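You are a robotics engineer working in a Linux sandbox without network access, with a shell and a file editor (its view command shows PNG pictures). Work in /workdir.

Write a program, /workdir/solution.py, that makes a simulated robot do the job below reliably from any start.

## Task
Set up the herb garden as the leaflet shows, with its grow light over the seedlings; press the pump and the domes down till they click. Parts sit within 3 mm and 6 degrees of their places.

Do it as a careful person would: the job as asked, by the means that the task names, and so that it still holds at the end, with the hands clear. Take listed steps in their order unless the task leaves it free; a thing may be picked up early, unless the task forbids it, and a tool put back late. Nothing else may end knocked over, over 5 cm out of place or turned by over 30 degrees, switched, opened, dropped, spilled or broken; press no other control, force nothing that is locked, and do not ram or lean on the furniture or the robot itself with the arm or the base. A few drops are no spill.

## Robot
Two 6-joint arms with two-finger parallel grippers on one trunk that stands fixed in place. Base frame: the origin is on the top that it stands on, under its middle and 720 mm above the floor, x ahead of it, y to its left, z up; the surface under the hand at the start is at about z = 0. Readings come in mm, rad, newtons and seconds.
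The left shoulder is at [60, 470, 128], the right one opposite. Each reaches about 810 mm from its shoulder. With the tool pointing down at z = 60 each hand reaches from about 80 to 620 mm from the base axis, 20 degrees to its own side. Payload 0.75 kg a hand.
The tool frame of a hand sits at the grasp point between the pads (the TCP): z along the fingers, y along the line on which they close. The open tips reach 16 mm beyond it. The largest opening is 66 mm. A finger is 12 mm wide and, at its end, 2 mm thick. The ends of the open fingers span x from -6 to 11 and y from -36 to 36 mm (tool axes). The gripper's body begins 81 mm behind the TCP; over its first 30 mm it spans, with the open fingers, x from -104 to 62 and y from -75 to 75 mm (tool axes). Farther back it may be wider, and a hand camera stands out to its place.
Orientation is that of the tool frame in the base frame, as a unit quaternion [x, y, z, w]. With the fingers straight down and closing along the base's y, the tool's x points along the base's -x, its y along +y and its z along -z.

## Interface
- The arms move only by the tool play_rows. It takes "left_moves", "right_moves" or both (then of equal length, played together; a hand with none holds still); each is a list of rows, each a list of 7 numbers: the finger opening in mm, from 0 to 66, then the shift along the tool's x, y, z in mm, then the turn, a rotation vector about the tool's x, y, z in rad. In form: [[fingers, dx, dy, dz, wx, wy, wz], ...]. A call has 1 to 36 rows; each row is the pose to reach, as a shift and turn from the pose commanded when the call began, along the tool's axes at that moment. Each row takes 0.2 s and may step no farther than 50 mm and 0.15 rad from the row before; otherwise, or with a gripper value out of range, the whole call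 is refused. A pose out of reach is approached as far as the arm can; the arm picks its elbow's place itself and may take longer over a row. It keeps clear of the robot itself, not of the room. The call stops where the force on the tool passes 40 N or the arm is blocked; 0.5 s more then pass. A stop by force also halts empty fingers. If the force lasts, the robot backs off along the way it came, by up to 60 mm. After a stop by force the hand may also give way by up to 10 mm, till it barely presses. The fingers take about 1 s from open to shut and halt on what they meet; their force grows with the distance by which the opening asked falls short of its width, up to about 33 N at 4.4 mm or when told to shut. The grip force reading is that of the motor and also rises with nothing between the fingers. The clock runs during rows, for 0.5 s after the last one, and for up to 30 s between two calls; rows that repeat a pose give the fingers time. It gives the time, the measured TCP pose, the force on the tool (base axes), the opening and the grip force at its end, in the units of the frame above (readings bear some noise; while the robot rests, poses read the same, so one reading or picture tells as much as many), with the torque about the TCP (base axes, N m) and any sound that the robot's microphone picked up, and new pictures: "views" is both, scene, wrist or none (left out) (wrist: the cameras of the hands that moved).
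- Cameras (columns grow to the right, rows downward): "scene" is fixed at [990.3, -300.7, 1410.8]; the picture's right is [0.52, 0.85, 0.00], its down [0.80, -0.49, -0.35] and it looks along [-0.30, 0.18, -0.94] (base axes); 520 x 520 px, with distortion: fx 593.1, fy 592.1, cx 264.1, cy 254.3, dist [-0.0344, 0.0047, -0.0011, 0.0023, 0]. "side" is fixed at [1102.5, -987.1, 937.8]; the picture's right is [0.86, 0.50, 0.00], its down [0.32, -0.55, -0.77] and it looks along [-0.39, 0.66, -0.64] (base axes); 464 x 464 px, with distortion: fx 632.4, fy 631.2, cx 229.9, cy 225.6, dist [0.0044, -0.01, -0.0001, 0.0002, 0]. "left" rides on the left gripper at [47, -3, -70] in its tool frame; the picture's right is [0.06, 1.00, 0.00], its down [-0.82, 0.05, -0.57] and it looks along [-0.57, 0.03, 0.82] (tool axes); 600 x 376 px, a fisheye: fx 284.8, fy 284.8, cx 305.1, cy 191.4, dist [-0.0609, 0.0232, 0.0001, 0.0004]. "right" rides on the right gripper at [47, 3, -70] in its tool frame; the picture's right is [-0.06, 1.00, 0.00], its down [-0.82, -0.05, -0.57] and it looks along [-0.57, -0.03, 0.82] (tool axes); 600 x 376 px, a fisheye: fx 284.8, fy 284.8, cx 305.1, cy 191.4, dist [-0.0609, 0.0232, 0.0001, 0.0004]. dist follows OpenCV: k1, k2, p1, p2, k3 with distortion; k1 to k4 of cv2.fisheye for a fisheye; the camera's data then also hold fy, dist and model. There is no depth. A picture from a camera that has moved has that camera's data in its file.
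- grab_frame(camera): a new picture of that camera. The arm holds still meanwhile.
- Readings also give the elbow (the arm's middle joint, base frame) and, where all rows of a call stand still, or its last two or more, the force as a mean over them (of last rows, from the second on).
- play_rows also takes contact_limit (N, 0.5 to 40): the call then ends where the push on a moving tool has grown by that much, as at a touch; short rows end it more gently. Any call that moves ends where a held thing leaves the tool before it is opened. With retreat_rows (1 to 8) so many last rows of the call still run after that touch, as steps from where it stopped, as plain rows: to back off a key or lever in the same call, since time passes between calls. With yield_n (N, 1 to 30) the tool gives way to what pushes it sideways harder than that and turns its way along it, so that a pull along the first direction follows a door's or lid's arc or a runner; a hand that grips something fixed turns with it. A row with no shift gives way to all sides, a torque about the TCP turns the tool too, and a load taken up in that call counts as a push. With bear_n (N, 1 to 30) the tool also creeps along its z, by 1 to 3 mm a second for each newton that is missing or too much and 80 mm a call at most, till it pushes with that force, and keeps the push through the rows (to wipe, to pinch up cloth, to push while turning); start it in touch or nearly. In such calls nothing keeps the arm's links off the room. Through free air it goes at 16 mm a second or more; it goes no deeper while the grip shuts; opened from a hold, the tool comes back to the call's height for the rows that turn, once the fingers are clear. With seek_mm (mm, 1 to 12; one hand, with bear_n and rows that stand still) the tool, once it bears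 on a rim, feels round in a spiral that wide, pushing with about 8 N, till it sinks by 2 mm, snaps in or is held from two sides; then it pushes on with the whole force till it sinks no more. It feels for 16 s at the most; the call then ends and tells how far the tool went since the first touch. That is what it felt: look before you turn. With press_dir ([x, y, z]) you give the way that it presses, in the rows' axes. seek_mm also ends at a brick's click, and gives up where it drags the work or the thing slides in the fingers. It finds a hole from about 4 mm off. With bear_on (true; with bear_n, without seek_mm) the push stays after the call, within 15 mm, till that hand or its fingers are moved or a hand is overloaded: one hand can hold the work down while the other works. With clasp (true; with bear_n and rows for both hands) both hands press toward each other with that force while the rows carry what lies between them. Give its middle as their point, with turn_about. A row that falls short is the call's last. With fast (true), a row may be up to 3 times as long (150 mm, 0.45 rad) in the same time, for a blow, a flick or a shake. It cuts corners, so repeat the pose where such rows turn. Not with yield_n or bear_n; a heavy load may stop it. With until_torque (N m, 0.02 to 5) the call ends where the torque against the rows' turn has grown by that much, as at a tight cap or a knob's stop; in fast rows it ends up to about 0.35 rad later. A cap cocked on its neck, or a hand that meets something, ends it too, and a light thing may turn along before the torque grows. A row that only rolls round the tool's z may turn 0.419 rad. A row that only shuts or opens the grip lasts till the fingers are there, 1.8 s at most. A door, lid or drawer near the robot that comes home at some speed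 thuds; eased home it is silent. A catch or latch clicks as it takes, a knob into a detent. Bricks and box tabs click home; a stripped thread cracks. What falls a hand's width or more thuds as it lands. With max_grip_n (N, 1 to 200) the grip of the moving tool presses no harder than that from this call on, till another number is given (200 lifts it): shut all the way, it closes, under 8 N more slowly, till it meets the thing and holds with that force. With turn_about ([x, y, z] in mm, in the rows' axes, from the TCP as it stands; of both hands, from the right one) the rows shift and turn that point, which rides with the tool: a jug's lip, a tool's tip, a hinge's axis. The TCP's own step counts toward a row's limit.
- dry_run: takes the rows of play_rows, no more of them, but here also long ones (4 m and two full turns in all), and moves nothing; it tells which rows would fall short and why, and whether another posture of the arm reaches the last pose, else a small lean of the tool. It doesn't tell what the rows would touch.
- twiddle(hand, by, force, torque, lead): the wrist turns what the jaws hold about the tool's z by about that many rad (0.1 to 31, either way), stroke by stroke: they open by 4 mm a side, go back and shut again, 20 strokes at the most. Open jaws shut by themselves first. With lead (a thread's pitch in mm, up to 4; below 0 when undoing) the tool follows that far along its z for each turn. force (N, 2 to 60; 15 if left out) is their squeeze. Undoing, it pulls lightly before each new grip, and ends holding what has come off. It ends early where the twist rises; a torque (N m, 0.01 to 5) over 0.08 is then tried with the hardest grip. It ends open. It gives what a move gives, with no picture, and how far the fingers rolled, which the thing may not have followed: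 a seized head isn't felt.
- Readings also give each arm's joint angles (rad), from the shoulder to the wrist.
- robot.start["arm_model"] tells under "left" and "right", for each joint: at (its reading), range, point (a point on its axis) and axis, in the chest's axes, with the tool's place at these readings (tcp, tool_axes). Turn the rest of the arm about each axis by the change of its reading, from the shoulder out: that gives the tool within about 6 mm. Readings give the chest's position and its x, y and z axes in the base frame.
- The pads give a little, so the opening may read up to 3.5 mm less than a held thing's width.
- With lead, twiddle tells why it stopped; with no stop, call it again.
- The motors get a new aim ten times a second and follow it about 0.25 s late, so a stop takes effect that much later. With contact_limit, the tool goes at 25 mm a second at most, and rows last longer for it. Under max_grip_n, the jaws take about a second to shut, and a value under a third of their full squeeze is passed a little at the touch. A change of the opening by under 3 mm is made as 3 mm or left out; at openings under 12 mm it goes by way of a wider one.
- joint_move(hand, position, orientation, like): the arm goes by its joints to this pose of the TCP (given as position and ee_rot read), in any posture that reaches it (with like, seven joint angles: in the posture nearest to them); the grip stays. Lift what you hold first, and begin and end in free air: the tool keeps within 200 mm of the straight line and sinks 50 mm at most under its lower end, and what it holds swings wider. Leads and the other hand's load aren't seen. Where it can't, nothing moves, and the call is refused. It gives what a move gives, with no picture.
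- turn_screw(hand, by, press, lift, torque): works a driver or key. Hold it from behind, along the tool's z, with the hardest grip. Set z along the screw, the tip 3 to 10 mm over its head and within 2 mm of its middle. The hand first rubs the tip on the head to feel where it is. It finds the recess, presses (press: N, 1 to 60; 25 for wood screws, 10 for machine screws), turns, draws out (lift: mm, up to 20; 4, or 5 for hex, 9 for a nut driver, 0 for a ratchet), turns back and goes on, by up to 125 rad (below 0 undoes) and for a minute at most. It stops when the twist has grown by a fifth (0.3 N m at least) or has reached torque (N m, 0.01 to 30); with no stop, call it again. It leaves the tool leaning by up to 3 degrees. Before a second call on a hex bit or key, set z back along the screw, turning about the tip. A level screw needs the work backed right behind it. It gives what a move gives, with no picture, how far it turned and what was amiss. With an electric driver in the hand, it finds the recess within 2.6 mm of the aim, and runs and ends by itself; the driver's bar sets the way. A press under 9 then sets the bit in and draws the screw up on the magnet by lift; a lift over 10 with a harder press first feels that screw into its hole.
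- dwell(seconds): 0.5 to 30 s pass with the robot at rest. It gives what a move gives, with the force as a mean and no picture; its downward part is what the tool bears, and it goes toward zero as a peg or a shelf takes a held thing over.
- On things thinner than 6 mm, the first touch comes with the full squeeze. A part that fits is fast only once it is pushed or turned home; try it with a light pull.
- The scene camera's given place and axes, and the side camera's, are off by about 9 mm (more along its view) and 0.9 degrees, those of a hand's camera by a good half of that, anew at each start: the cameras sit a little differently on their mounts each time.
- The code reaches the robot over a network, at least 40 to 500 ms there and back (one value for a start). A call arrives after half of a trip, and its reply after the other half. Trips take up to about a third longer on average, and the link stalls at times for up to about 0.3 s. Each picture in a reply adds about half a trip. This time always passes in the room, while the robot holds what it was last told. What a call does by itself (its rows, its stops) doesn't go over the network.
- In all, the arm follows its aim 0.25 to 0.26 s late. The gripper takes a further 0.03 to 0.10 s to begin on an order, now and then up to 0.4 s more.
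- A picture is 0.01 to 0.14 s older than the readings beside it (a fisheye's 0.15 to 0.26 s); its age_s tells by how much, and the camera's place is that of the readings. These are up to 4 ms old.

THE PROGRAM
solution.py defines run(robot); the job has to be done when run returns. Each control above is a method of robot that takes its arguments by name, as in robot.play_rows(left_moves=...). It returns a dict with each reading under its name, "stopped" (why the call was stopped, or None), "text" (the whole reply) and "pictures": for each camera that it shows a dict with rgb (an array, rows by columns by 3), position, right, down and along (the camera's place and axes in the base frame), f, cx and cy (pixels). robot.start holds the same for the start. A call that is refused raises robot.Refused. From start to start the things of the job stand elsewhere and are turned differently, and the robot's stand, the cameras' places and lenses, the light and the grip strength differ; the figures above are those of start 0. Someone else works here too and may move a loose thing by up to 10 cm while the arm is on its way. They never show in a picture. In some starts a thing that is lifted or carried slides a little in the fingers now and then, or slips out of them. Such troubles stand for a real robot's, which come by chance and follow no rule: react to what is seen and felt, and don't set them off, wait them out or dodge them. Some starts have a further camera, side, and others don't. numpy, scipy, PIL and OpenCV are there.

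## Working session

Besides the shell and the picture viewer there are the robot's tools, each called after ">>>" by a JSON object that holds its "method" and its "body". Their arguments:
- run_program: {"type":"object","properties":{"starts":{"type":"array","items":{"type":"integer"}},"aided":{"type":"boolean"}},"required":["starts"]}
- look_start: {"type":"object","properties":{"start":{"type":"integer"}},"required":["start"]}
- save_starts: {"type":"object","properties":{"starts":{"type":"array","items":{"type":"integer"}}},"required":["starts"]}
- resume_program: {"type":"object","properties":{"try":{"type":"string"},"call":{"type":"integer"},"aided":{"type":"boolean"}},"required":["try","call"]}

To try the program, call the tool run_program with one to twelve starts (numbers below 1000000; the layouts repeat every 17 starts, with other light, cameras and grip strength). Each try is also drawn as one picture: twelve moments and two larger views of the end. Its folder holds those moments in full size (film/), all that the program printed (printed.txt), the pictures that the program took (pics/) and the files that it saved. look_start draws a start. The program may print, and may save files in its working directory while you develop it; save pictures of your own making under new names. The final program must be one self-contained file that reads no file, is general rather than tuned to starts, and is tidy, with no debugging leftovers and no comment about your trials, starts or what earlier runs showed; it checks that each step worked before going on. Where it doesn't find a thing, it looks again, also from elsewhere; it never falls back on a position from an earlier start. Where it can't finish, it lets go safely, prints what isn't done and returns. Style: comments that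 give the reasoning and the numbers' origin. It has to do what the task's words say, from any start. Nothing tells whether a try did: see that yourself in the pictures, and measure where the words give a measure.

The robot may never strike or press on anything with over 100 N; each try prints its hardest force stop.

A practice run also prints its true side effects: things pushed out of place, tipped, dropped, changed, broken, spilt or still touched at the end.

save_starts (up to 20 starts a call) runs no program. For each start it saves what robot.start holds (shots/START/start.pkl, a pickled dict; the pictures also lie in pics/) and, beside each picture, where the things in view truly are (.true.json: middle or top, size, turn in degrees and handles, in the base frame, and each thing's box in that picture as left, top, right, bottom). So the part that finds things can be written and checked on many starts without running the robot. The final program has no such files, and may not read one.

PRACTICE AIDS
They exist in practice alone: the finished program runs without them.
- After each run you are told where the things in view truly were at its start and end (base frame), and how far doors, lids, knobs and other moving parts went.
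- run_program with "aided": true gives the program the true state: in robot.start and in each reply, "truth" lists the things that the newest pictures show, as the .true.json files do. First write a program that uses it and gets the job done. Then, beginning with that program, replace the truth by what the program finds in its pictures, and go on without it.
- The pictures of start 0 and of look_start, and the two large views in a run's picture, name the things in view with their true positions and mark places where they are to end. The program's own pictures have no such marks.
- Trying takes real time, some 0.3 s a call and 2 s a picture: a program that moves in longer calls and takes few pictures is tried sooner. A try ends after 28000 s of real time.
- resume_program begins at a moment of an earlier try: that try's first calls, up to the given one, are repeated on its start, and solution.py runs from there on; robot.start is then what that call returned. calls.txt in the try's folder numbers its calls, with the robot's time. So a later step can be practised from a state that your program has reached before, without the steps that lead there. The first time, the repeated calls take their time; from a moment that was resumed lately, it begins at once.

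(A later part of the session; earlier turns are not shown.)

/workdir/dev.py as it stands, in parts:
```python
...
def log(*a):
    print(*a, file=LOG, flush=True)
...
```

>>> {"method": "run_program", "body": {"starts": [0,2,9,5], "aided": true}}

```text
start 0: the program ran to its end; ended at 798 s after 407 calls; force stops 0; side effects: none; picture: runs/010_start0/film.png
truly, at the start (base frame, mm): herb garden tank middle [465.0, -40.0, 43.0], turned 94.0 degrees; level float middle [570.0, -290.0, 61.0], turned 90.0 degrees; garden deck middle [387.0, -341.0, 26.0], turned 90.0 degrees; net pot middle [498.0, -330.0, 36.0], turned -78.0 degrees; basil seedling middle [647.0, 292.0, 19.0], turned -87.0 degrees; net pot middle [633.0, -505.0, 23.0], turned -127.0 degrees; basil seedling middle [543.0, 308.0, 46.0], turned 89.0 degrees; net pot middle [495.0, -522.0, 23.0], turned 164.0 degrees; basil seedling middle [626.0, 424.0, 38.0], turned -1.0 degrees; grow light middle [456.0, 287.0, 17.0], turned 89.0 degrees; water pump middle [576.0, -405.0, 24.0], turned 178.0 degrees; seedling dome middle [461.0, 240.0, 39.0], turned 89.0 degrees; seedling dome middle [612.0, 142.0, 35.0], turned -75.0 degrees; seedling dome middle [465.0, 388.0, 39.0], turned 89.0 degrees; herb garden leaflet middle [157.0, -96.0, 133.0], turned 91.0 degrees; seedling board middle [467.0, 287.0, 4.0], turned 89.0 degrees
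truly, at the end (base frame, mm): herb garden tank middle [465.0, -40.0, 43.0], turned 94.0 degrees; level float middle [572.0, -291.0, 61.0], turned -146.0 degrees; garden deck middle [387.0, -341.0, 26.0], turned 90.0 degrees; net pot middle [498.0, -329.0, 36.0], turned -78.0 degrees; basil seedling middle [647.0, 292.0, 19.0], turned -87.0 degrees; net pot middle [633.0, -505.0, 23.0], turned -127.0 degrees; basil seedling middle [543.0, 308.0, 46.0], turned 89.0 degrees; net pot middle [495.0, -522.0, 23.0], turned 164.0 degrees; basil seedling middle [626.0, 424.0, 38.0], turned -1.0 degrees; grow light middle [456.0, 287.0, 17.0], turned 89.0 degrees; water pump middle [576.0, -405.0, 24.0], turned 178.0 degrees; seedling dome middle [461.0, 240.0, 39.0], turned 89.0 degrees; seedling dome middle [612.0, 142.0, 35.0], turned -75.0 degrees; seedling dome middle [465.0, 388.0, 39.0], turned 89.0 degrees; deck board middle [462.0, -341.0, 8.0], turned 90.0 degrees; seedling board middle [467.0, 287.0, 4.0], turned 89.0 degrees
the tank has moved; trying again
the tank has moved; trying again
the tank has moved; trying again
the tank has moved; trying again
the tank has moved; trying again
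the tank has moved; trying again
the tank has moved; trying again
the tank has moved; trying again
the tank has moved; trying again
the tank has moved; trying again
END Trouble('the float could not be put in')

start 2: the program ran to its end; ended at 732 s after 304 calls; force stops 0; side effects: hg float on the floor; picture: runs/010_start2/film.png
truly, at the start (base frame, mm): herb garden tank middle [501.0, -32.0, 43.0], turned 86.0 degrees; level float middle [614.0, -308.0, 61.0], turned 82.0 degrees; garden deck middle [413.0, -390.0, 25.0], turned -91.0 degrees; net pot middle [529.0, -376.0, 36.0], turned -6.0 degrees; basil seedling middle [584.0, 276.0, 46.0], turned 85.0 degrees; net pot middle [543.0, -283.0, 36.0], turned -111.0 degrees; basil seedling middle [611.0, 217.0, 38.0], turned 42.0 degrees; net pot middle [617.0, -527.0, 23.0], turned -178.0 degrees; basil seedling middle [616.0, 433.0, 38.0], turned -110.0 degrees; grow light middle [445.0, 281.0, 17.0], turned 83.0 degrees; water pump middle [523.0, -202.0, 20.0], turned -7.0 degrees; seedling dome middle [446.0, 233.0, 39.0], turned 83.0 degrees; seedling dome middle [409.0, 312.0, 39.0], turned 83.0 degrees; seedling dome middle [463.0, 380.0, 39.0], turned 83.0 degrees; herb garden leaflet middle [195.0, -126.0, 133.0], turned 80.0 degrees; seedling board middle [456.0, 280.0, 4.0], turned 83.0 degrees
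truly, at the end (base frame, mm): herb garden tank middle [501.0, -32.0, 43.0], turned 86.0 degrees; level float middle [578.0, -329.0, -712.0], turned -100.0 degrees; garden deck middle [413.0, -390.0, 25.0], turned -91.0 degrees; net pot middle [529.0, -376.0, 36.0], turned -6.0 degrees; basil seedling middle [584.0, 276.0, 46.0], turned 85.0 degrees; net pot middle [543.0, -283.0, 36.0], turned -111.0 degrees; basil seedling middle [611.0, 217.0, 38.0], turned 42.0 degrees; net pot middle [617.0, -527.0, 23.0], turned -178.0 degrees; basil seedling middle [616.0, 433.0, 38.0], turned -110.0 degrees; grow light middle [445.0, 281.0, 17.0], turned 83.0 degrees; water pump middle [523.0, -202.0, 20.0], turned -7.0 degrees; seedling dome middle [446.0, 233.0, 39.0], turned 83.0 degrees; seedling dome middle [409.0, 312.0, 39.0], turned 83.0 degrees; seedling dome middle [463.0, 380.0, 39.0], turned 83.0 degrees; deck board middle [500.0, -343.0, 8.0], turned 82.0 degrees; seedling board middle [456.0, 280.0, 4.0], turned 83.0 degrees
the tank has moved; trying again
the tank has moved; trying again
the tank has moved; trying again
the tank has moved; trying again
END Lost("can't find the float again")

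start 9: the program ran to its end; ended at 733 s after 380 calls; force stops 0; side effects: none; picture: runs/010_start9/film.png
truly, at the start (base frame, mm): herb garden tank middle [462.0, -26.0, 43.0], turned 86.0 degrees; level float middle [561.0, -299.0, 61.0], turned 86.0 degrees; garden deck middle [375.0, -337.0, 26.0], turned 86.0 degrees; net pot middle [623.0, -191.0, 23.0], turned 131.0 degrees; basil seedling middle [564.0, 156.0, 38.0], turned 104.0 degrees; net pot middle [490.0, -395.0, 36.0], turned 71.0 degrees; basil seedling middle [654.0, 303.0, 19.0], turned -82.0 degrees; net pot middle [488.0, -216.0, 36.0], turned -176.0 degrees; basil seedling middle [597.0, 410.0, 46.0], turned -166.0 degrees; grow light middle [462.0, 322.0, 17.0], turned 94.0 degrees; water pump middle [550.0, -475.0, 24.0], turned -21.0 degrees; seedling dome middle [472.0, 275.0, 39.0], turned 94.0 degrees; seedling dome middle [421.0, 346.0, 39.0], turned 94.0 degrees; seedling dome middle [460.0, 423.0, 39.0], turned 94.0 degrees; herb garden leaflet middle [173.0, 10.0, 133.0], turned 91.0 degrees; seedling board middle [473.0, 324.0, 4.0], turned 94.0 degrees
truly, at the end (base frame, mm): herb garden tank middle [462.0, -26.0, 43.0], turned 86.0 degrees; level float middle [574.0, -288.0, 61.0], turned -86.0 degrees; garden deck middle [375.0, -337.0, 26.0], turned 86.0 degrees; net pot middle [623.0, -191.0, 23.0], turned 131.0 degrees; basil seedling middle [564.0, 156.0, 38.0], turned 104.0 degrees; net pot middle [490.0, -395.0, 36.0], turned 72.0 degrees; basil seedling middle [654.0, 303.0, 19.0], turned -82.0 degrees; net pot middle [488.0, -216.0, 36.0], turned -175.0 degrees; basil seedling middle [597.0, 410.0, 46.0], turned -166.0 degrees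; grow light middle [462.0, 322.0, 17.0], turned 94.0 degrees; water pump middle [550.0, -475.0, 24.0], turned -21.0 degrees; seedling dome middle [472.0, 275.0, 39.0], turned 94.0 degrees; seedling dome middle [421.0, 346.0, 39.0], turned 94.0 degrees; seedling dome middle [460.0, 423.0, 39.0], turned 94.0 degrees; deck board middle [450.0, -342.0, 8.0], turned 86.0 degrees; seedling board middle [473.0, 324.0, 4.0], turned 94.0 degrees
the tank has moved; trying again
the float was not where it had been; trying again
the tank has moved; trying again
the float was not where it had been; trying again
the tank has moved; trying again
the tank has moved; trying again
the tank has moved; trying again
the tank has moved; trying again
the tank has moved; trying again
the tank has moved; trying again
END Trouble('the float could not be put in')

start 5: the program ran to its end; ended at 620 s after 317 calls; force stops 1, the hardest at 40 N; side effects: hg pump is still touched; hg pump does not stay where it was left; picture: runs/010_start5/film.png
truly, at the start (base frame, mm): herb garden tank middle [479.0, 87.0, 43.0], turned 80.0 degrees; level float middle [592.0, -191.0, 61.0], turned 89.0 degrees; garden deck middle [408.0, -237.0, 26.0], turned 89.0 degrees; net pot middle [565.0, -432.0, 23.0], turned 14.0 degrees; basil seedling middle [626.0, 282.0, 38.0], turned -52.0 degrees; net pot middle [519.0, -239.0, 36.0], turned 89.0 degrees; basil seedling middle [650.0, 419.0, 19.0], turned 66.0 degrees; net pot middle [650.0, -59.0, 23.0], turned -66.0 degrees; basil seedling middle [608.0, 532.0, 46.0], turned -85.0 degrees; grow light middle [452.0, 421.0, 17.0], turned 86.0 degrees; water pump middle [612.0, -265.0, 24.0], turned -30.0 degrees; seedling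 dome middle [454.0, 373.0, 39.0], turned 86.0 degrees; seedling dome middle [415.0, 450.0, 39.0], turned 86.0 degrees; seedling dome middle [465.0, 521.0, 39.0], turned 86.0 degrees; herb garden leaflet middle [190.0, 24.0, 133.0], turned 98.0 degrees; deck board middle [483.0, -238.0, 8.0], turned 89.0 degrees
truly, at the end (base frame, mm): herb garden tank middle [477.0, 89.0, 55.0], turned 80.0 degrees; level float middle [531.0, 197.0, 72.0], turned -161.0 degrees; garden deck middle [408.0, -237.0, 26.0], turned 89.0 degrees; net pot middle [565.0, -432.0, 23.0], turned 14.0 degrees; basil seedling middle [626.0, 282.0, 38.0], turned -52.0 degrees; net pot middle [519.0, -239.0, 36.0], turned 89.0 degrees; basil seedling middle [650.0, 419.0, 19.0], turned 66.0 degrees; net pot middle [650.0, -59.0, 23.0], turned -66.0 degrees; basil seedling middle [608.0, 532.0, 46.0], turned -85.0 degrees; grow light middle [452.0, 421.0, 17.0], turned 86.0 degrees; water pump middle [480.0, 103.0, 34.0], turned 79.0 degrees; seedling dome middle [454.0, 373.0, 39.0], turned 86.0 degrees; seedling dome middle [415.0, 450.0, 39.0], turned 86.0 degrees; seedling dome middle [465.0, 521.0, 39.0], turned 86.0 degrees; herb garden leaflet middle [189.0, 26.0, 133.0], turned 98.0 degrees; seedling board middle [463.0, 421.0, 4.0], turned 86.0 degrees
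the tank has moved; trying again
the tank has moved; trying again
END Stopped('stopped in row 3 (left hand): the force on the tool passed its limit at 40 N (the readings
```

```bash
cd /workdir; grep -v "search" runs/010_start0/log.txt | head -42 | cut -c1-220; echo; grep -v "search" runs/010_start5/log.txt | tail -75 | cut -c1-260
```

```text
   0    0 survey
   1    3    REPLY None ["left joints allow a turn about the tool's z of: [3.84, -2.094]"]
   2    6    REPLY None ["right joints allow a turn about the tool's z of: [2.094, -3.84]"]
   3    9    REPLY None ["left joints allow a turn about the tool's z of: [2.967, -2.967]"]
   5   11    REPLY None ["left joints allow a turn about the tool's z of: [2.967, -2.967]"]
   7   16    REPLY None ["left joints allow a turn about the tool's z of: [5.061, -0.873]"]
   9   20    REPLY None ["left joints allow a turn about the tool's z of: [5.934, -0.175]"]
  11   22    REPLY None ["left joints allow a turn about the tool's z of: [5.585, -0.349]"]
  13   29    REPLY None ["left joints allow a turn about the tool's z of: [2.618, -3.316]"]
  15   35    REPLY None ["left joints allow a turn about the tool's z of: [5.76, -0.175]"]
  17   38    REPLY None ["left joints allow a turn about the tool's z of: [5.236, -0.698]"]
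  19   43    REPLY None ["left joints allow a turn about the tool's z of: [2.967, -2.967]"]
  21   47    REPLY None ["left joints allow a turn about the tool's z of: [3.665, -2.269]"]
  23   52    REPLY None ["left joints allow a turn about the tool's z of: [1.222, -4.712]"]
  25   56    REPLY None ["left joints allow a turn about the tool's z of: [2.618, -3.316]"]
  27   62    REPLY None ["left joints allow a turn about the tool's z of: [0.349, -5.585]"]
  29   68    REPLY None ["left joints allow a turn about the tool's z of: [2.967, -2.967]"]
  31   71    REPLY None ["left joints allow a turn about the tool's z of: [2.618, -3.316]"]
  33   77    REPLY None ["left joints allow a turn about the tool's z of: [5.585, -0.349]"]
  35   83    REPLY None ["left joints allow a turn about the tool's z of: [2.967, -2.967]"]
  37   85    REPLY None ["left joints allow a turn about the tool's z of: [2.967, -2.967]"]
  38   88    REPLY None ["right joints allow a turn about the tool's z of: [2.967, -2.967]"]
  40   90    REPLY None ["right joints allow a turn about the tool's z of: [2.967, -2.967]"]
  42   96    REPLY None ["right joints allow a turn about the tool's z of: [0.873, -5.061]"]
  44   99    REPLY None ["right joints allow a turn about the tool's z of: [0.175, -5.934]"]
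  46  101    REPLY None ["right joints allow a turn about the tool's z of: [0.349, -5.585]"]
  48  108    REPLY None ["right joints allow a turn about the tool's z of: [3.316, -2.618]"]
  50  114    REPLY None ["right joints allow a turn about the tool's z of: [0.175, -5.76]"]
  52  117    REPLY None ["right joints allow a turn about the tool's z of: [0.698, -5.236]"]
  54  122    REPLY None ["right joints allow a turn about the tool's z of: [2.967, -2.967]"]
  56  126    REPLY None ["right joints allow a turn about the tool's z of: [2.443, -3.665]"]
  58  131    REPLY None ["right joints allow a turn about the tool's z of: [4.712, -1.222]"]
  60  135    REPLY None ["right joints allow a turn about the tool's z of: [3.316, -2.618]"]
  62  140    REPLY None ["right joints allow a turn about the tool's z of: [5.585, -0.349]"]
  64  147    REPLY None ["right joints allow a turn about the tool's z of: [2.967, -2.967]"]
  66  149    REPLY None ["right joints allow a turn about the tool's z of: [3.316, -2.618]"]
  68  155    REPLY None ["right joints allow a turn about the tool's z of: [0.349, -5.585]"]
  70  161    REPLY None ["right joints allow a turn about the tool's z of: [2.967, -2.967]"]
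  72  164    REPLY None ["right joints allow a turn about the tool's z of: [2.967, -2.967]"]
  72  164 ######## step 1 float cpu 14
  72  164 bring float[ 577.2 -291.4   62.3] [103. -33.   3.]
  72  164  =plan [R [[ -1.9   3.4 103.4] 7.20] None 2.92]

 313  615       REPLY None ["left joints allow a turn about the tool's z of: [1.92, -4.014]"]
 313  615    =push 0.0 [486.8  92.1  41. ] F[9.1, -8.0, 0.4]
 313  615   =seat_home False left [-0.1  0.1  3.2]
 314  616     REPLY None ["left joints allow a turn about the tool's z of: [1.92, -4.014]"]
 315  616    fit#42 [315] tank 0.20[0.7] d[ 0.3 -0.8  0. ] r[-0.  -0.  -0.1] | pump 0.86[1.] d[ 0.1 -0.2 -0.3] r[ 0.1 -0.  -0.2]
 315  616    !! sight Trouble('the tank has moved')
 316  619     REPLY None ["left joints allow a turn about the tool's z of: [1.92, -4.014]"]
 316  619   !! insert Trouble('the tank has moved')
 316  619  !! bring Trouble('the tank has moved')
 316  619 recover pump[485.9  96.   36.3] the tank has moved
 316  619  set_down L [[350.5  55.    0.7]]
 317  620     REPLY stopped in row 3 (left hand): the force on the tool passed its limit at 40 N (the readings are from after the stop); the commanded pose is now the measured one ["left joints allow a turn about the tool's z of: [1.92, -4.014]", 'stops so far
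 317  620   !! set_down Stopped('stopped in row 3 (left hand): the force on the tool passed its limit at 40 N (the readings are from after the stop); the commanded pose is now the measured one')
 317  620  !! recover Stopped('stopped in row 3 (left hand): the force on the tool passed its limit at 40 N (the readings are from after the stop); the commanded pose is now the measured one')
Traceback (most recent call last):
  File "solution.py", line 2039, in install
    if self.bring(part, seat):
       ~~~~~~~~~~^^^^^^^^^^^^
  File "solution.py", line 2124, in g
    try: r=f(self,*a,**k)
           ~^^^^^^^^^^^^^
  File "solution.py", line 2019, in bring
    self.insert(inserter, seat)
    ~~~~~~~~~~~^^^^^^^^^^^^^^^^
  File "solution.py", line 2124, in g
    try: r=f(self,*a,**k)
           ~^^^^^^^^^^^^^
  File "solution.py", line 1951, in insert
    self.sight(arm, seat, watching)
    ~~~~~~~~~~^^^^^^^^^^^^^^^^^^^^^
  File "solution.py", line 2124, in g
    try: r=f(self,*a,**k)
           ~^^^^^^^^^^^^^
  File "solution.py", line 1898, in sight
    raise Trouble("the tank has moved")
<run_path>.Trouble: the tank has moved

During handling of the above exception, another exception occurred:

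Traceback (most recent call last):
  File "solution.py", line 2195, in run
    G.work(); print('DONE')
    ~~~~~~^^
  File "solution.py", line 2054, in work
    self.install(kind, pose(place + LEVEL[kind] * Z))
    ~~~~~~~~~~~~^^^^^^^^^^^^^^^^^^^^^^^^^^^^^^^^^^^^^
  File "solution.py", line 2181, in install
    L('######## step',k,kind,'cpu %.0f'%time.process_time()); _install(self,kind,seat)
                                                              ~~~~~~~~^^^^^^^^^^^^^^^^
  File "solution.py", line 2046, in install
    self.recover(part, trouble)
    ~~~~~~~~~~~~^^^^^^^^^^^^^^^
  File "solution.py", line 2124, in g
    try: r=f(self,*a,**k)
           ~^^^^^^^^^^^^^
  File "solution.py", line 2030, in recover
    self.set_down(arm, [self.origin])
    ~~~~~~~~~~~~~^^^^^^^^^^^^^^^^^^^^
  File "solution.py", line 2124, in g
    try: r=f(self,*a,**k)
           ~^^^^^^^^^^^^^
  File "solution.py", line 1854, in set_down
    self.go(arm, joints_for(arm.side, shifted(frame, LIFT * Z) @ inverse(arm.in_hand)))
    ~~~~~~~^^^^^^^^^^^^^^^^^^^^^^^^^^^^^^^^^^^^^^^^^^^^^^^^^^^^^^^^^^^^^^^^^^^^^^^^^^^^
  File "solution.py", line 1595, in go
    arm.follow(path)
    ~~~~~~~~~~^^^^^^
  File "solution.py", line 474, in follow
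    self.send([*(rest + lead), rest[-1] + lead[-1], rest[-1]])
    ~~~~~~~~~^^^^^^^^^^^^^^^^^^^^^^^^^^^^^^^^^^^^^^^^^^^^^^^^^
  File "solution.py", line 465, in send
    raise Stopped(stopped)
<run_path>.Stopped: stopped in row 3 (left hand): the force on the tool passed its limit at 40 N (the readings are from after the stop); the commanded pose is now the measured one

 317  620 cpu 24.132341441
```

```bash
cd /workdir; cat > lg.sh <<'E'
#!/bin/bash
# lg.sh RUN [from] [to]: log without noise
grep -v 'REPLY None \["\(left\|right\) joints allow[^,]*, [^,]*\]"\]$' runs/$1/log.txt | sed 's/"\(left\|right\) joints allow[^"]*",\? \?//' | awk -v a=${2:-0} -v b=${3:-99999} '$1+0>=a && $1+0<=b && $1 ~ /^[0-9]+$/' | cut -c1-${W:-200}
E
chmod +x lg.sh; ./lg.sh 010_start0 72 104; echo; W=330 ./lg.sh 010_start5 150 314
```

```text
  72  164  search tank [472. -42.  47.] 0.80 up 1.00
  72  164  search leaflet [188. -97. 138.] 0.89 up 1.00
  72  164  search deck [ 394. -342.   28.] 0.89 up 1.00
  72  164  search light [464. 282.  20.] 0.75 up 0.01
  72  164  search pot [ 640. -507.   24.] 0.81 up 0.26
  72  164  search pot [ 502. -524.   24.] 0.88 up 0.25
  72  164  search pot [ 506. -331.   34.] 0.87 up 1.00
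  72  164  search pump [ 583. -407.   24.] 0.91 up 1.00
  72  164  search float [ 577. -291.   62.] 0.88 up 1.00
  72  164  search dome [473. 382.  41.] 0.56 up 1.00
  72  164  search dome [619. 138.  39.] 0.73 up 0.99
  72  164  search dome [468. 235.  41.] 0.59 up 1.00
  72  164  search seedling [551. 303.  48.] 0.93 up 1.00
  72  164  search seedling [633. 420.  42.] 0.92 up 1.00
  72  164  search seedling [654. 287.  24.] 0.82 up 0.15
  72  164 ######## step 1 float cpu 14
  72  164 bring float[ 577.2 -291.4   62.3] [103. -33.   3.]
  72  164  =plan [R [[ -1.9   3.4 103.4] 7.20] None 2.92]
  73  178  measure_garden R
  73  178   inspect R tank[472.5 -42.3  47.3]
  77  187    fit#1 [75, 77] tank 0.73[0.7 0.8] d[ 0.8  0.6 -1. ] r[ 0.  -0.1 -0. ]
  77  187  grip R float[ 577.2 -291.4   62.3] [ -1.9   3.4 103.4] 7.20
  78  189   inspect R float[ 577.2 -291.4   62.3]
  82  199    fit#2 [80, 82] float 0.86[1.  0.8] d[-0.3  0.3  0.8] r[-0.  -0.2 -0.5]
  85  209   fit#3 [80, 82, 85] float 0.88[1.  0.8 0.9] d[0.1 0.2 0.1] r[-0.  -0.2 -0.5]
  91  218  =grip opening 7.0 lean 45
  93  220  fit#4 [93] float 0.86[0.9] d[ 0.4  0.6 -0. ] r[-0.2 -1.2  0. ]
  93  220  insert R [103. -33.   3.]
  95  226   fit#5 [95] float 0.88[1.] d[-0.5 -0.5 -2.8] r[ 0.2 -0.5 -0.2]
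  96  226    fit#6 [96] tank 0.00[1.] d[0. 0. 0.] r[0. 0. 0.] | float 0.89[1.] d[-0.2 -0.2 -0. ] r[ 0.2 -0.3 -0.1]
  96  226    !! sight Trouble('the tank has moved')
  96  226   !! insert Trouble('the tank has moved')
  96  226  !! bring Trouble('the tank has moved')
  96  226 recover float[497.1  76.1 147. ] the tank has moved
  96  226  set_down R [[ 577.2 -290.9   11.2]]
  98  232   fit#7 [98] float 0.87[0.9] d[ 0.2 -0.1 -0.2] r[0.4 0.3 0.2]
 104  240   =lower False [ 1.3  1.3 14.3] F[3.7, 0.2, 4.9]

 151  328    =lower True [ 0.2 -0.2  0.5] F[8.8, -4.9, 1.5]
 154  333    =lower False [ 1.5 -0.8 12.2] F[11.2, -6.9, 9.9]
 154  333   =seat_home True left [ 1.5 -0.8  2.2]
 157  341 seated L float[540.2 190.2  59.2]
 161  350  fit#15 [159, 161] tank 0.81[0.8 1. ] d[-0.4 -0.  -0.8] r[-0.1  0.   0. ] | float 0.81[0.9 0.9] d[-0.2 -0.9  2.2] r[-0.   0.   0.1]
 165  362  fit#16 [159, 161, 163, 165] tank 0.80[0.8 1.  0.9 0.6] d[-0.7 -0.1  0.1] r[-0.1 -0.  -0.1] | float 0.84[0.9 0.9 0.9 1. ] d[-0.8 -0.3 -0.3] r[-0.   0.6 -0. ]
 165  362 =seated False off [-0.8  0.7  3. ] tilt [ 0.5 -0.3  0.2]
 165  362 ######## step 2 pump cpu 18
 165  362 bring pump[ 614.9 -271.8   23.2] [0. 0. 3.]
 165  362  =plan [R [[ 4.5 -0.  25.1] ?] [[347.2  56.    3.2] None] 6.27]
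 166  367  grip R pump[ 614.9 -271.8   23.2] [ 4.5 -0.  25.1] ?
 167  369   inspect R pump[ 614.9 -271.8   23.2]
 171  378    fit#17 [169, 171] pump 0.91[0.9 1. ] d[-1.3  0.   0.8] r[ 0.2 -0.4  0.1]
 173  382   fit#18 [169, 171, 173] pump 0.93[1.  1.  0.9] d[-0.1 -0.4  0.3] r[ 0.  -0.1  0. ]
 178  390  =grip opening 28.8 lean 16
 180  392  fit#19 [180] pump 0.87[1.] d[ 0.1 -0.2  0.4] r[ 0.2 -0.  -0. ]
 180  392  set_down R [[347.2  56.    3.2] [ 613.6 -272.1    8.8]]
 183  405   fit#20 [183] pump 0.86[1.] d[-0.   0.2 -1.6] r[1.2 0.5 0.2]
 190  417   =lower False [ 1.1  1.6 12.7] F[0.4, -0.5, 1.6]
 192  420 bring pump[348.3  57.7  17.4] [0. 0. 3.]
 192  420  =plan [L [[ 2.5  0.  26. ] ?] None 2.66]
 193  426  grip L pump[348.3  57.7  17.4] [ 2.5  0.  26. ] ?
 194  428   inspect L pump[348.3  57.7  17.4]
 198  438    fit#21 [196, 198] pump 0.90[0.9 1. ] d[ 1.2 -0.5 -1. ] r[-0.5 -0.3  0.1]
 200  443   fit#22 [196, 198, 200] pump 0.91[0.9 1.  1. ] d[ 0.1 -0.3 -0.2] r[-0.2  0.2  0.2]
 205  451  =grip opening 28.8 lean 1
 207  453  fit#23 [207] pump 0.89[1.] d[ 0.5 -0.5 -0.7] r[0.1 0.2 0.2]
 207  453  insert L [0. 0. 3.]
 209  457   fit#24 [209] pump 0.90[1.] d[ 0.1 -0.1 -0.1] r[-0.1  0.   0.3]
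 210  457    fit#25 [210] tank 0.82[0.9] d[ 0.7 -0.1 -0.7] r[0.  0.  0.2] | pump 0.90[1.] d[ 0. -0.  0.] r[ 0.  -0.1  0.2]
 210  457   =sight off [  5.2   8.9 123.1] tilt [ 8.7 -5.   0.3] w 28.8
 211  460   =watch False
 212  462   =lower True [-0.   0.2  1. ] F[12.3, -12.8, 2.0]
 213  462    fit#26 [213] tank 0.75[1.] d[ 0.2 -0.4 -0.1] r[-0.  -0.  -0.1] | pump 0.89[1.] d[0.1 0.  0. ] r[-0.  -0.2 -0. ]
 213  462   =sight off [-0.5  0.  25.1] tilt [ 0.4 -0.  -0.1] w 28.8
 221  472    fit#27 [221] tank 0.74[1.] d[-0.1 -0.5 -0.3] r[-0.  0.  0.] | pump 0.88[1.] d[0. 0. 0.] r[-0.1 -0.2 -0. ]
 221  472   =sight off [ 0.1 -0.  22.5] tilt [ 0.1 -0.2 -0. ] w 28.8
 222  475   =lower True [ 0.6 -0.3  1.1] F[2.5, -2.6, -0.9]
 223  475    fit#28 [223] tank 0.66[0.9] d[-0.4 -0.   0.1] r[0. 0. 0.] | pump 0.82[0.9] d[-0.   0.2  0.3] r[0.  0.1 0.3]
 223  475   =sight off [-0.1  1.1 12.3] tilt [ 0.  -0.1  0.4] w 28.8
 229  482    fit#29 [229] tank 0.66[0.9] d[ 1.  -0.1  0.1] r[ 0. -0. -0.] | pump 0.72[0.8] d[0.3 1.3 1.4] r[ 1.4 -0.5 -0.1]
 229  482   =sight off [-1.5 -1.  10.3] tilt [ 0.2  1.5 -0.1] w 28.8
 233  488   seat_home L [487.4  91.5  30.8] 9
 235  492    =lower False [ 0.6  0.  12. ] F[-4.9, 5.1, 1.6]
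 235  492   =seat_home False left [0.6 0.  9. ]
 237  493    fit#30 [237] tank 0.65[0.9] d[-0.2  0.2  0.1] r[0. 0. 0.] | pump 0.70[0.8] d[0.2 1.7 2. ] r[ 0.7 -0.1  0.5]
 237  493   =sight off [-2.6  0.1 11.9] tilt [-0.1  0.8  0.2] w 28.8
 244  503   seat_home L [487.   90.1  29. ] 9
 246  506    =lower False [ 0.3  0.2 12.5] F[13.5, -11.7, 11.5]
 246  506   =seat_home False left [0.3 0.2 9.5]
 248  508    fit#31 [248] tank 0.36[0.9] d[ 0.1 -2.5  0.2] r[-0. -0. -0.] | pump 0.58[0.7] d[0.4 1.7 2.1] r[-1.4  0.3  0.1]
 248  508    !! sight Trouble('the tank has moved')
 249  510   !! insert Trouble('the tank has moved')
 249  510  !! bring Trouble('the tank has moved')
 249  510 recover pump[486.9  97.7  37.7] the tank has moved
 249  510  set_down L [[349.7  56.9   0.7]]
 251  514   fit#32 [251] pump 0.64[0.8] d[ 0.8 -2.1 -5.1] r[-2.7 -1.1  0.4]
 256  522   =lower False [ 0.1 -0.4 18. ] F[0.9, -2.4, 2.0]
 258  525 bring pump[349.7  56.6  20.1] [0. 0. 3.]
 258  525  =plan [L [[ 2.5  0.  26. ] ?] None 2.76]
 258  525  measure_garden L
 258  525   inspect L tank[485.7  78.1  45.5]
 262  534    fit#33 [260, 262] tank 0.83[0.8 0.9] d[-0.7  4.3 -0.2] r[0.2 0.  0.1]
 262  534  grip L pump[349.7  56.6  20.1] [ 2.5  0.  26. ] ?
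 263  536   inspect L pump[349.7  56.6  20.1]
 267  546    fit#34 [265, 267] pump 0.94[1. 1.] d[ 0.7 -1.1 -3.8] r[ 0.  -0.2 -0.9]
 269  551   fit#35 [265, 267, 269] pump 0.94[1.  1.  0.9] d[-0.1 -0.4 -0.2] r[ 0.  -0.2 -0.3]
 275  560  =grip opening 28.8 lean 1
 277  562  fit#36 [277] pump 0.88[1.] d[ 0.8 -1.  -1.2] r[-0.2  0.3  0.2]
 277  562  insert L [0. 0. 3.]
 279  567   fit#37 [279] pump 0.90[1.] d[0.  0.5 0.5] r[ 0.5 -0.   0.5]
 280  567    fit#38 [280] tank 0.85[0.9] d[-0.3 -1.1 -0.1] r[-0.   0.  -0.1] | pump 0.90[1.] d[0.  0.1 0.1] r[-0.1 -0.   0.2]
 280  567   =sight off [  3.4   7.3 125.7] tilt [ 8.8 -4.6  0.5] w 28.8
 281  570   =watch False
 282  572   =lower True [ 0.8 -0.7  2.9] F[-7.4, 6.3, -3.2]
 283  572    fit#39 [283] tank 0.75[0.9] d[ 0.5 -0.6 -0.1] r[-0.  -0.  -0.1] | pump 0.88[1.] d[ 0.1  0.4 -2. ] r[ 0.  -0.1 -0. ]
 283  572   =sight off [-0.3  0.7 25. ] tilt [ 0.7 -0.1  0.1] w 28.8
 291  582    fit#40 [291] tank 0.74[1.] d[ 0.1 -0.1 -0.1] r[-0. -0. -0.] | pump 0.81[0.9] d[ 0.1  0.4 -2.8] r[-0.3 -0.1 -0. ]
 291  582   =sight off [-0.5 -0.5 19.6] tilt [-0.1 -0.2 -0.2] w 28.8
 299  595   =lower True [-0.   0.4  0.7] F[4.1, -3.0, 0.0]
 300  595    fit#41 [300] tank 0.72[1.] d[-0.2  0.4 -0.3] r[ 0.  0. -0.] | pump 0.78[0.9] d[-0.1 -0.1 -0.2] r[ 0.2 -0.1  0.3]
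 300  595   =sight off [ 0.1  0.2 11.9] tilt [0.1 0.2 0.5] w 28.8
 302  598   seat_home L [487.   92.   37.8] 9
 305  602    =lower False [ 0.2 -0.3  7.5] F[-11.3, 9.0, -2.2]
 306  604    =push -6.0 [486.5  92.1  42.4] F[-9.0, 8.5, -0.8]
 307  605    =push -10.0 [486.3  92.4  42. ] F[-6.4, 6.7, 3.8]
 308  607    =push -14.0 [486.5  92.4  42.1] F[14.5, -12.0, 16.5]
 309  608    =push -18.0 [486.6  92.3  42.1] F[-1.2, 2.1, 14.4]
 310  610       REPLY None ['heard: snap']
 310  610    =push -22.0 [486.7  92.4  41.4] F[11.9, -10.3, 21.0]
 311  612    =push -25.0 [486.9  92.5  41.4] F[-1.6, 1.3, 20.0]
 312  613    =push -28.0 [486.7  92.4  41.2] F[-9.5, 8.9, 21.2]
 313  615    =push 0.0 [486.8  92.1  41. ] F[9.1, -8.0, 0.4]
 313  615   =seat_home False left [-0.1  0.1  3.2]
```

```bash
cd /workdir; wc -l src/*; ls runs
```

```text
   165 src/10_geometry.py
    66 src/20_camera.py
   134 src/30_calibration.py
   157 src/40_arm.py
   147 src/50_shapes.py
   128 src/55_parts.py
   208 src/60_vision.py
   145 src/65_search.py
   354 src/70_planning.py
   239 src/80_survey.py
   327 src/90_job.py
  2070 total
002_start0
003_start13
003_start3
003_start7
003_start9
004_start7
005_start0
005_start16
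006_start0
006_start2
006_start5
006_start9
007_start0
008_start0
009_start0
009_start10
009_start16
009_start5
010_start0
010_start2
010_start5
010_start9
```

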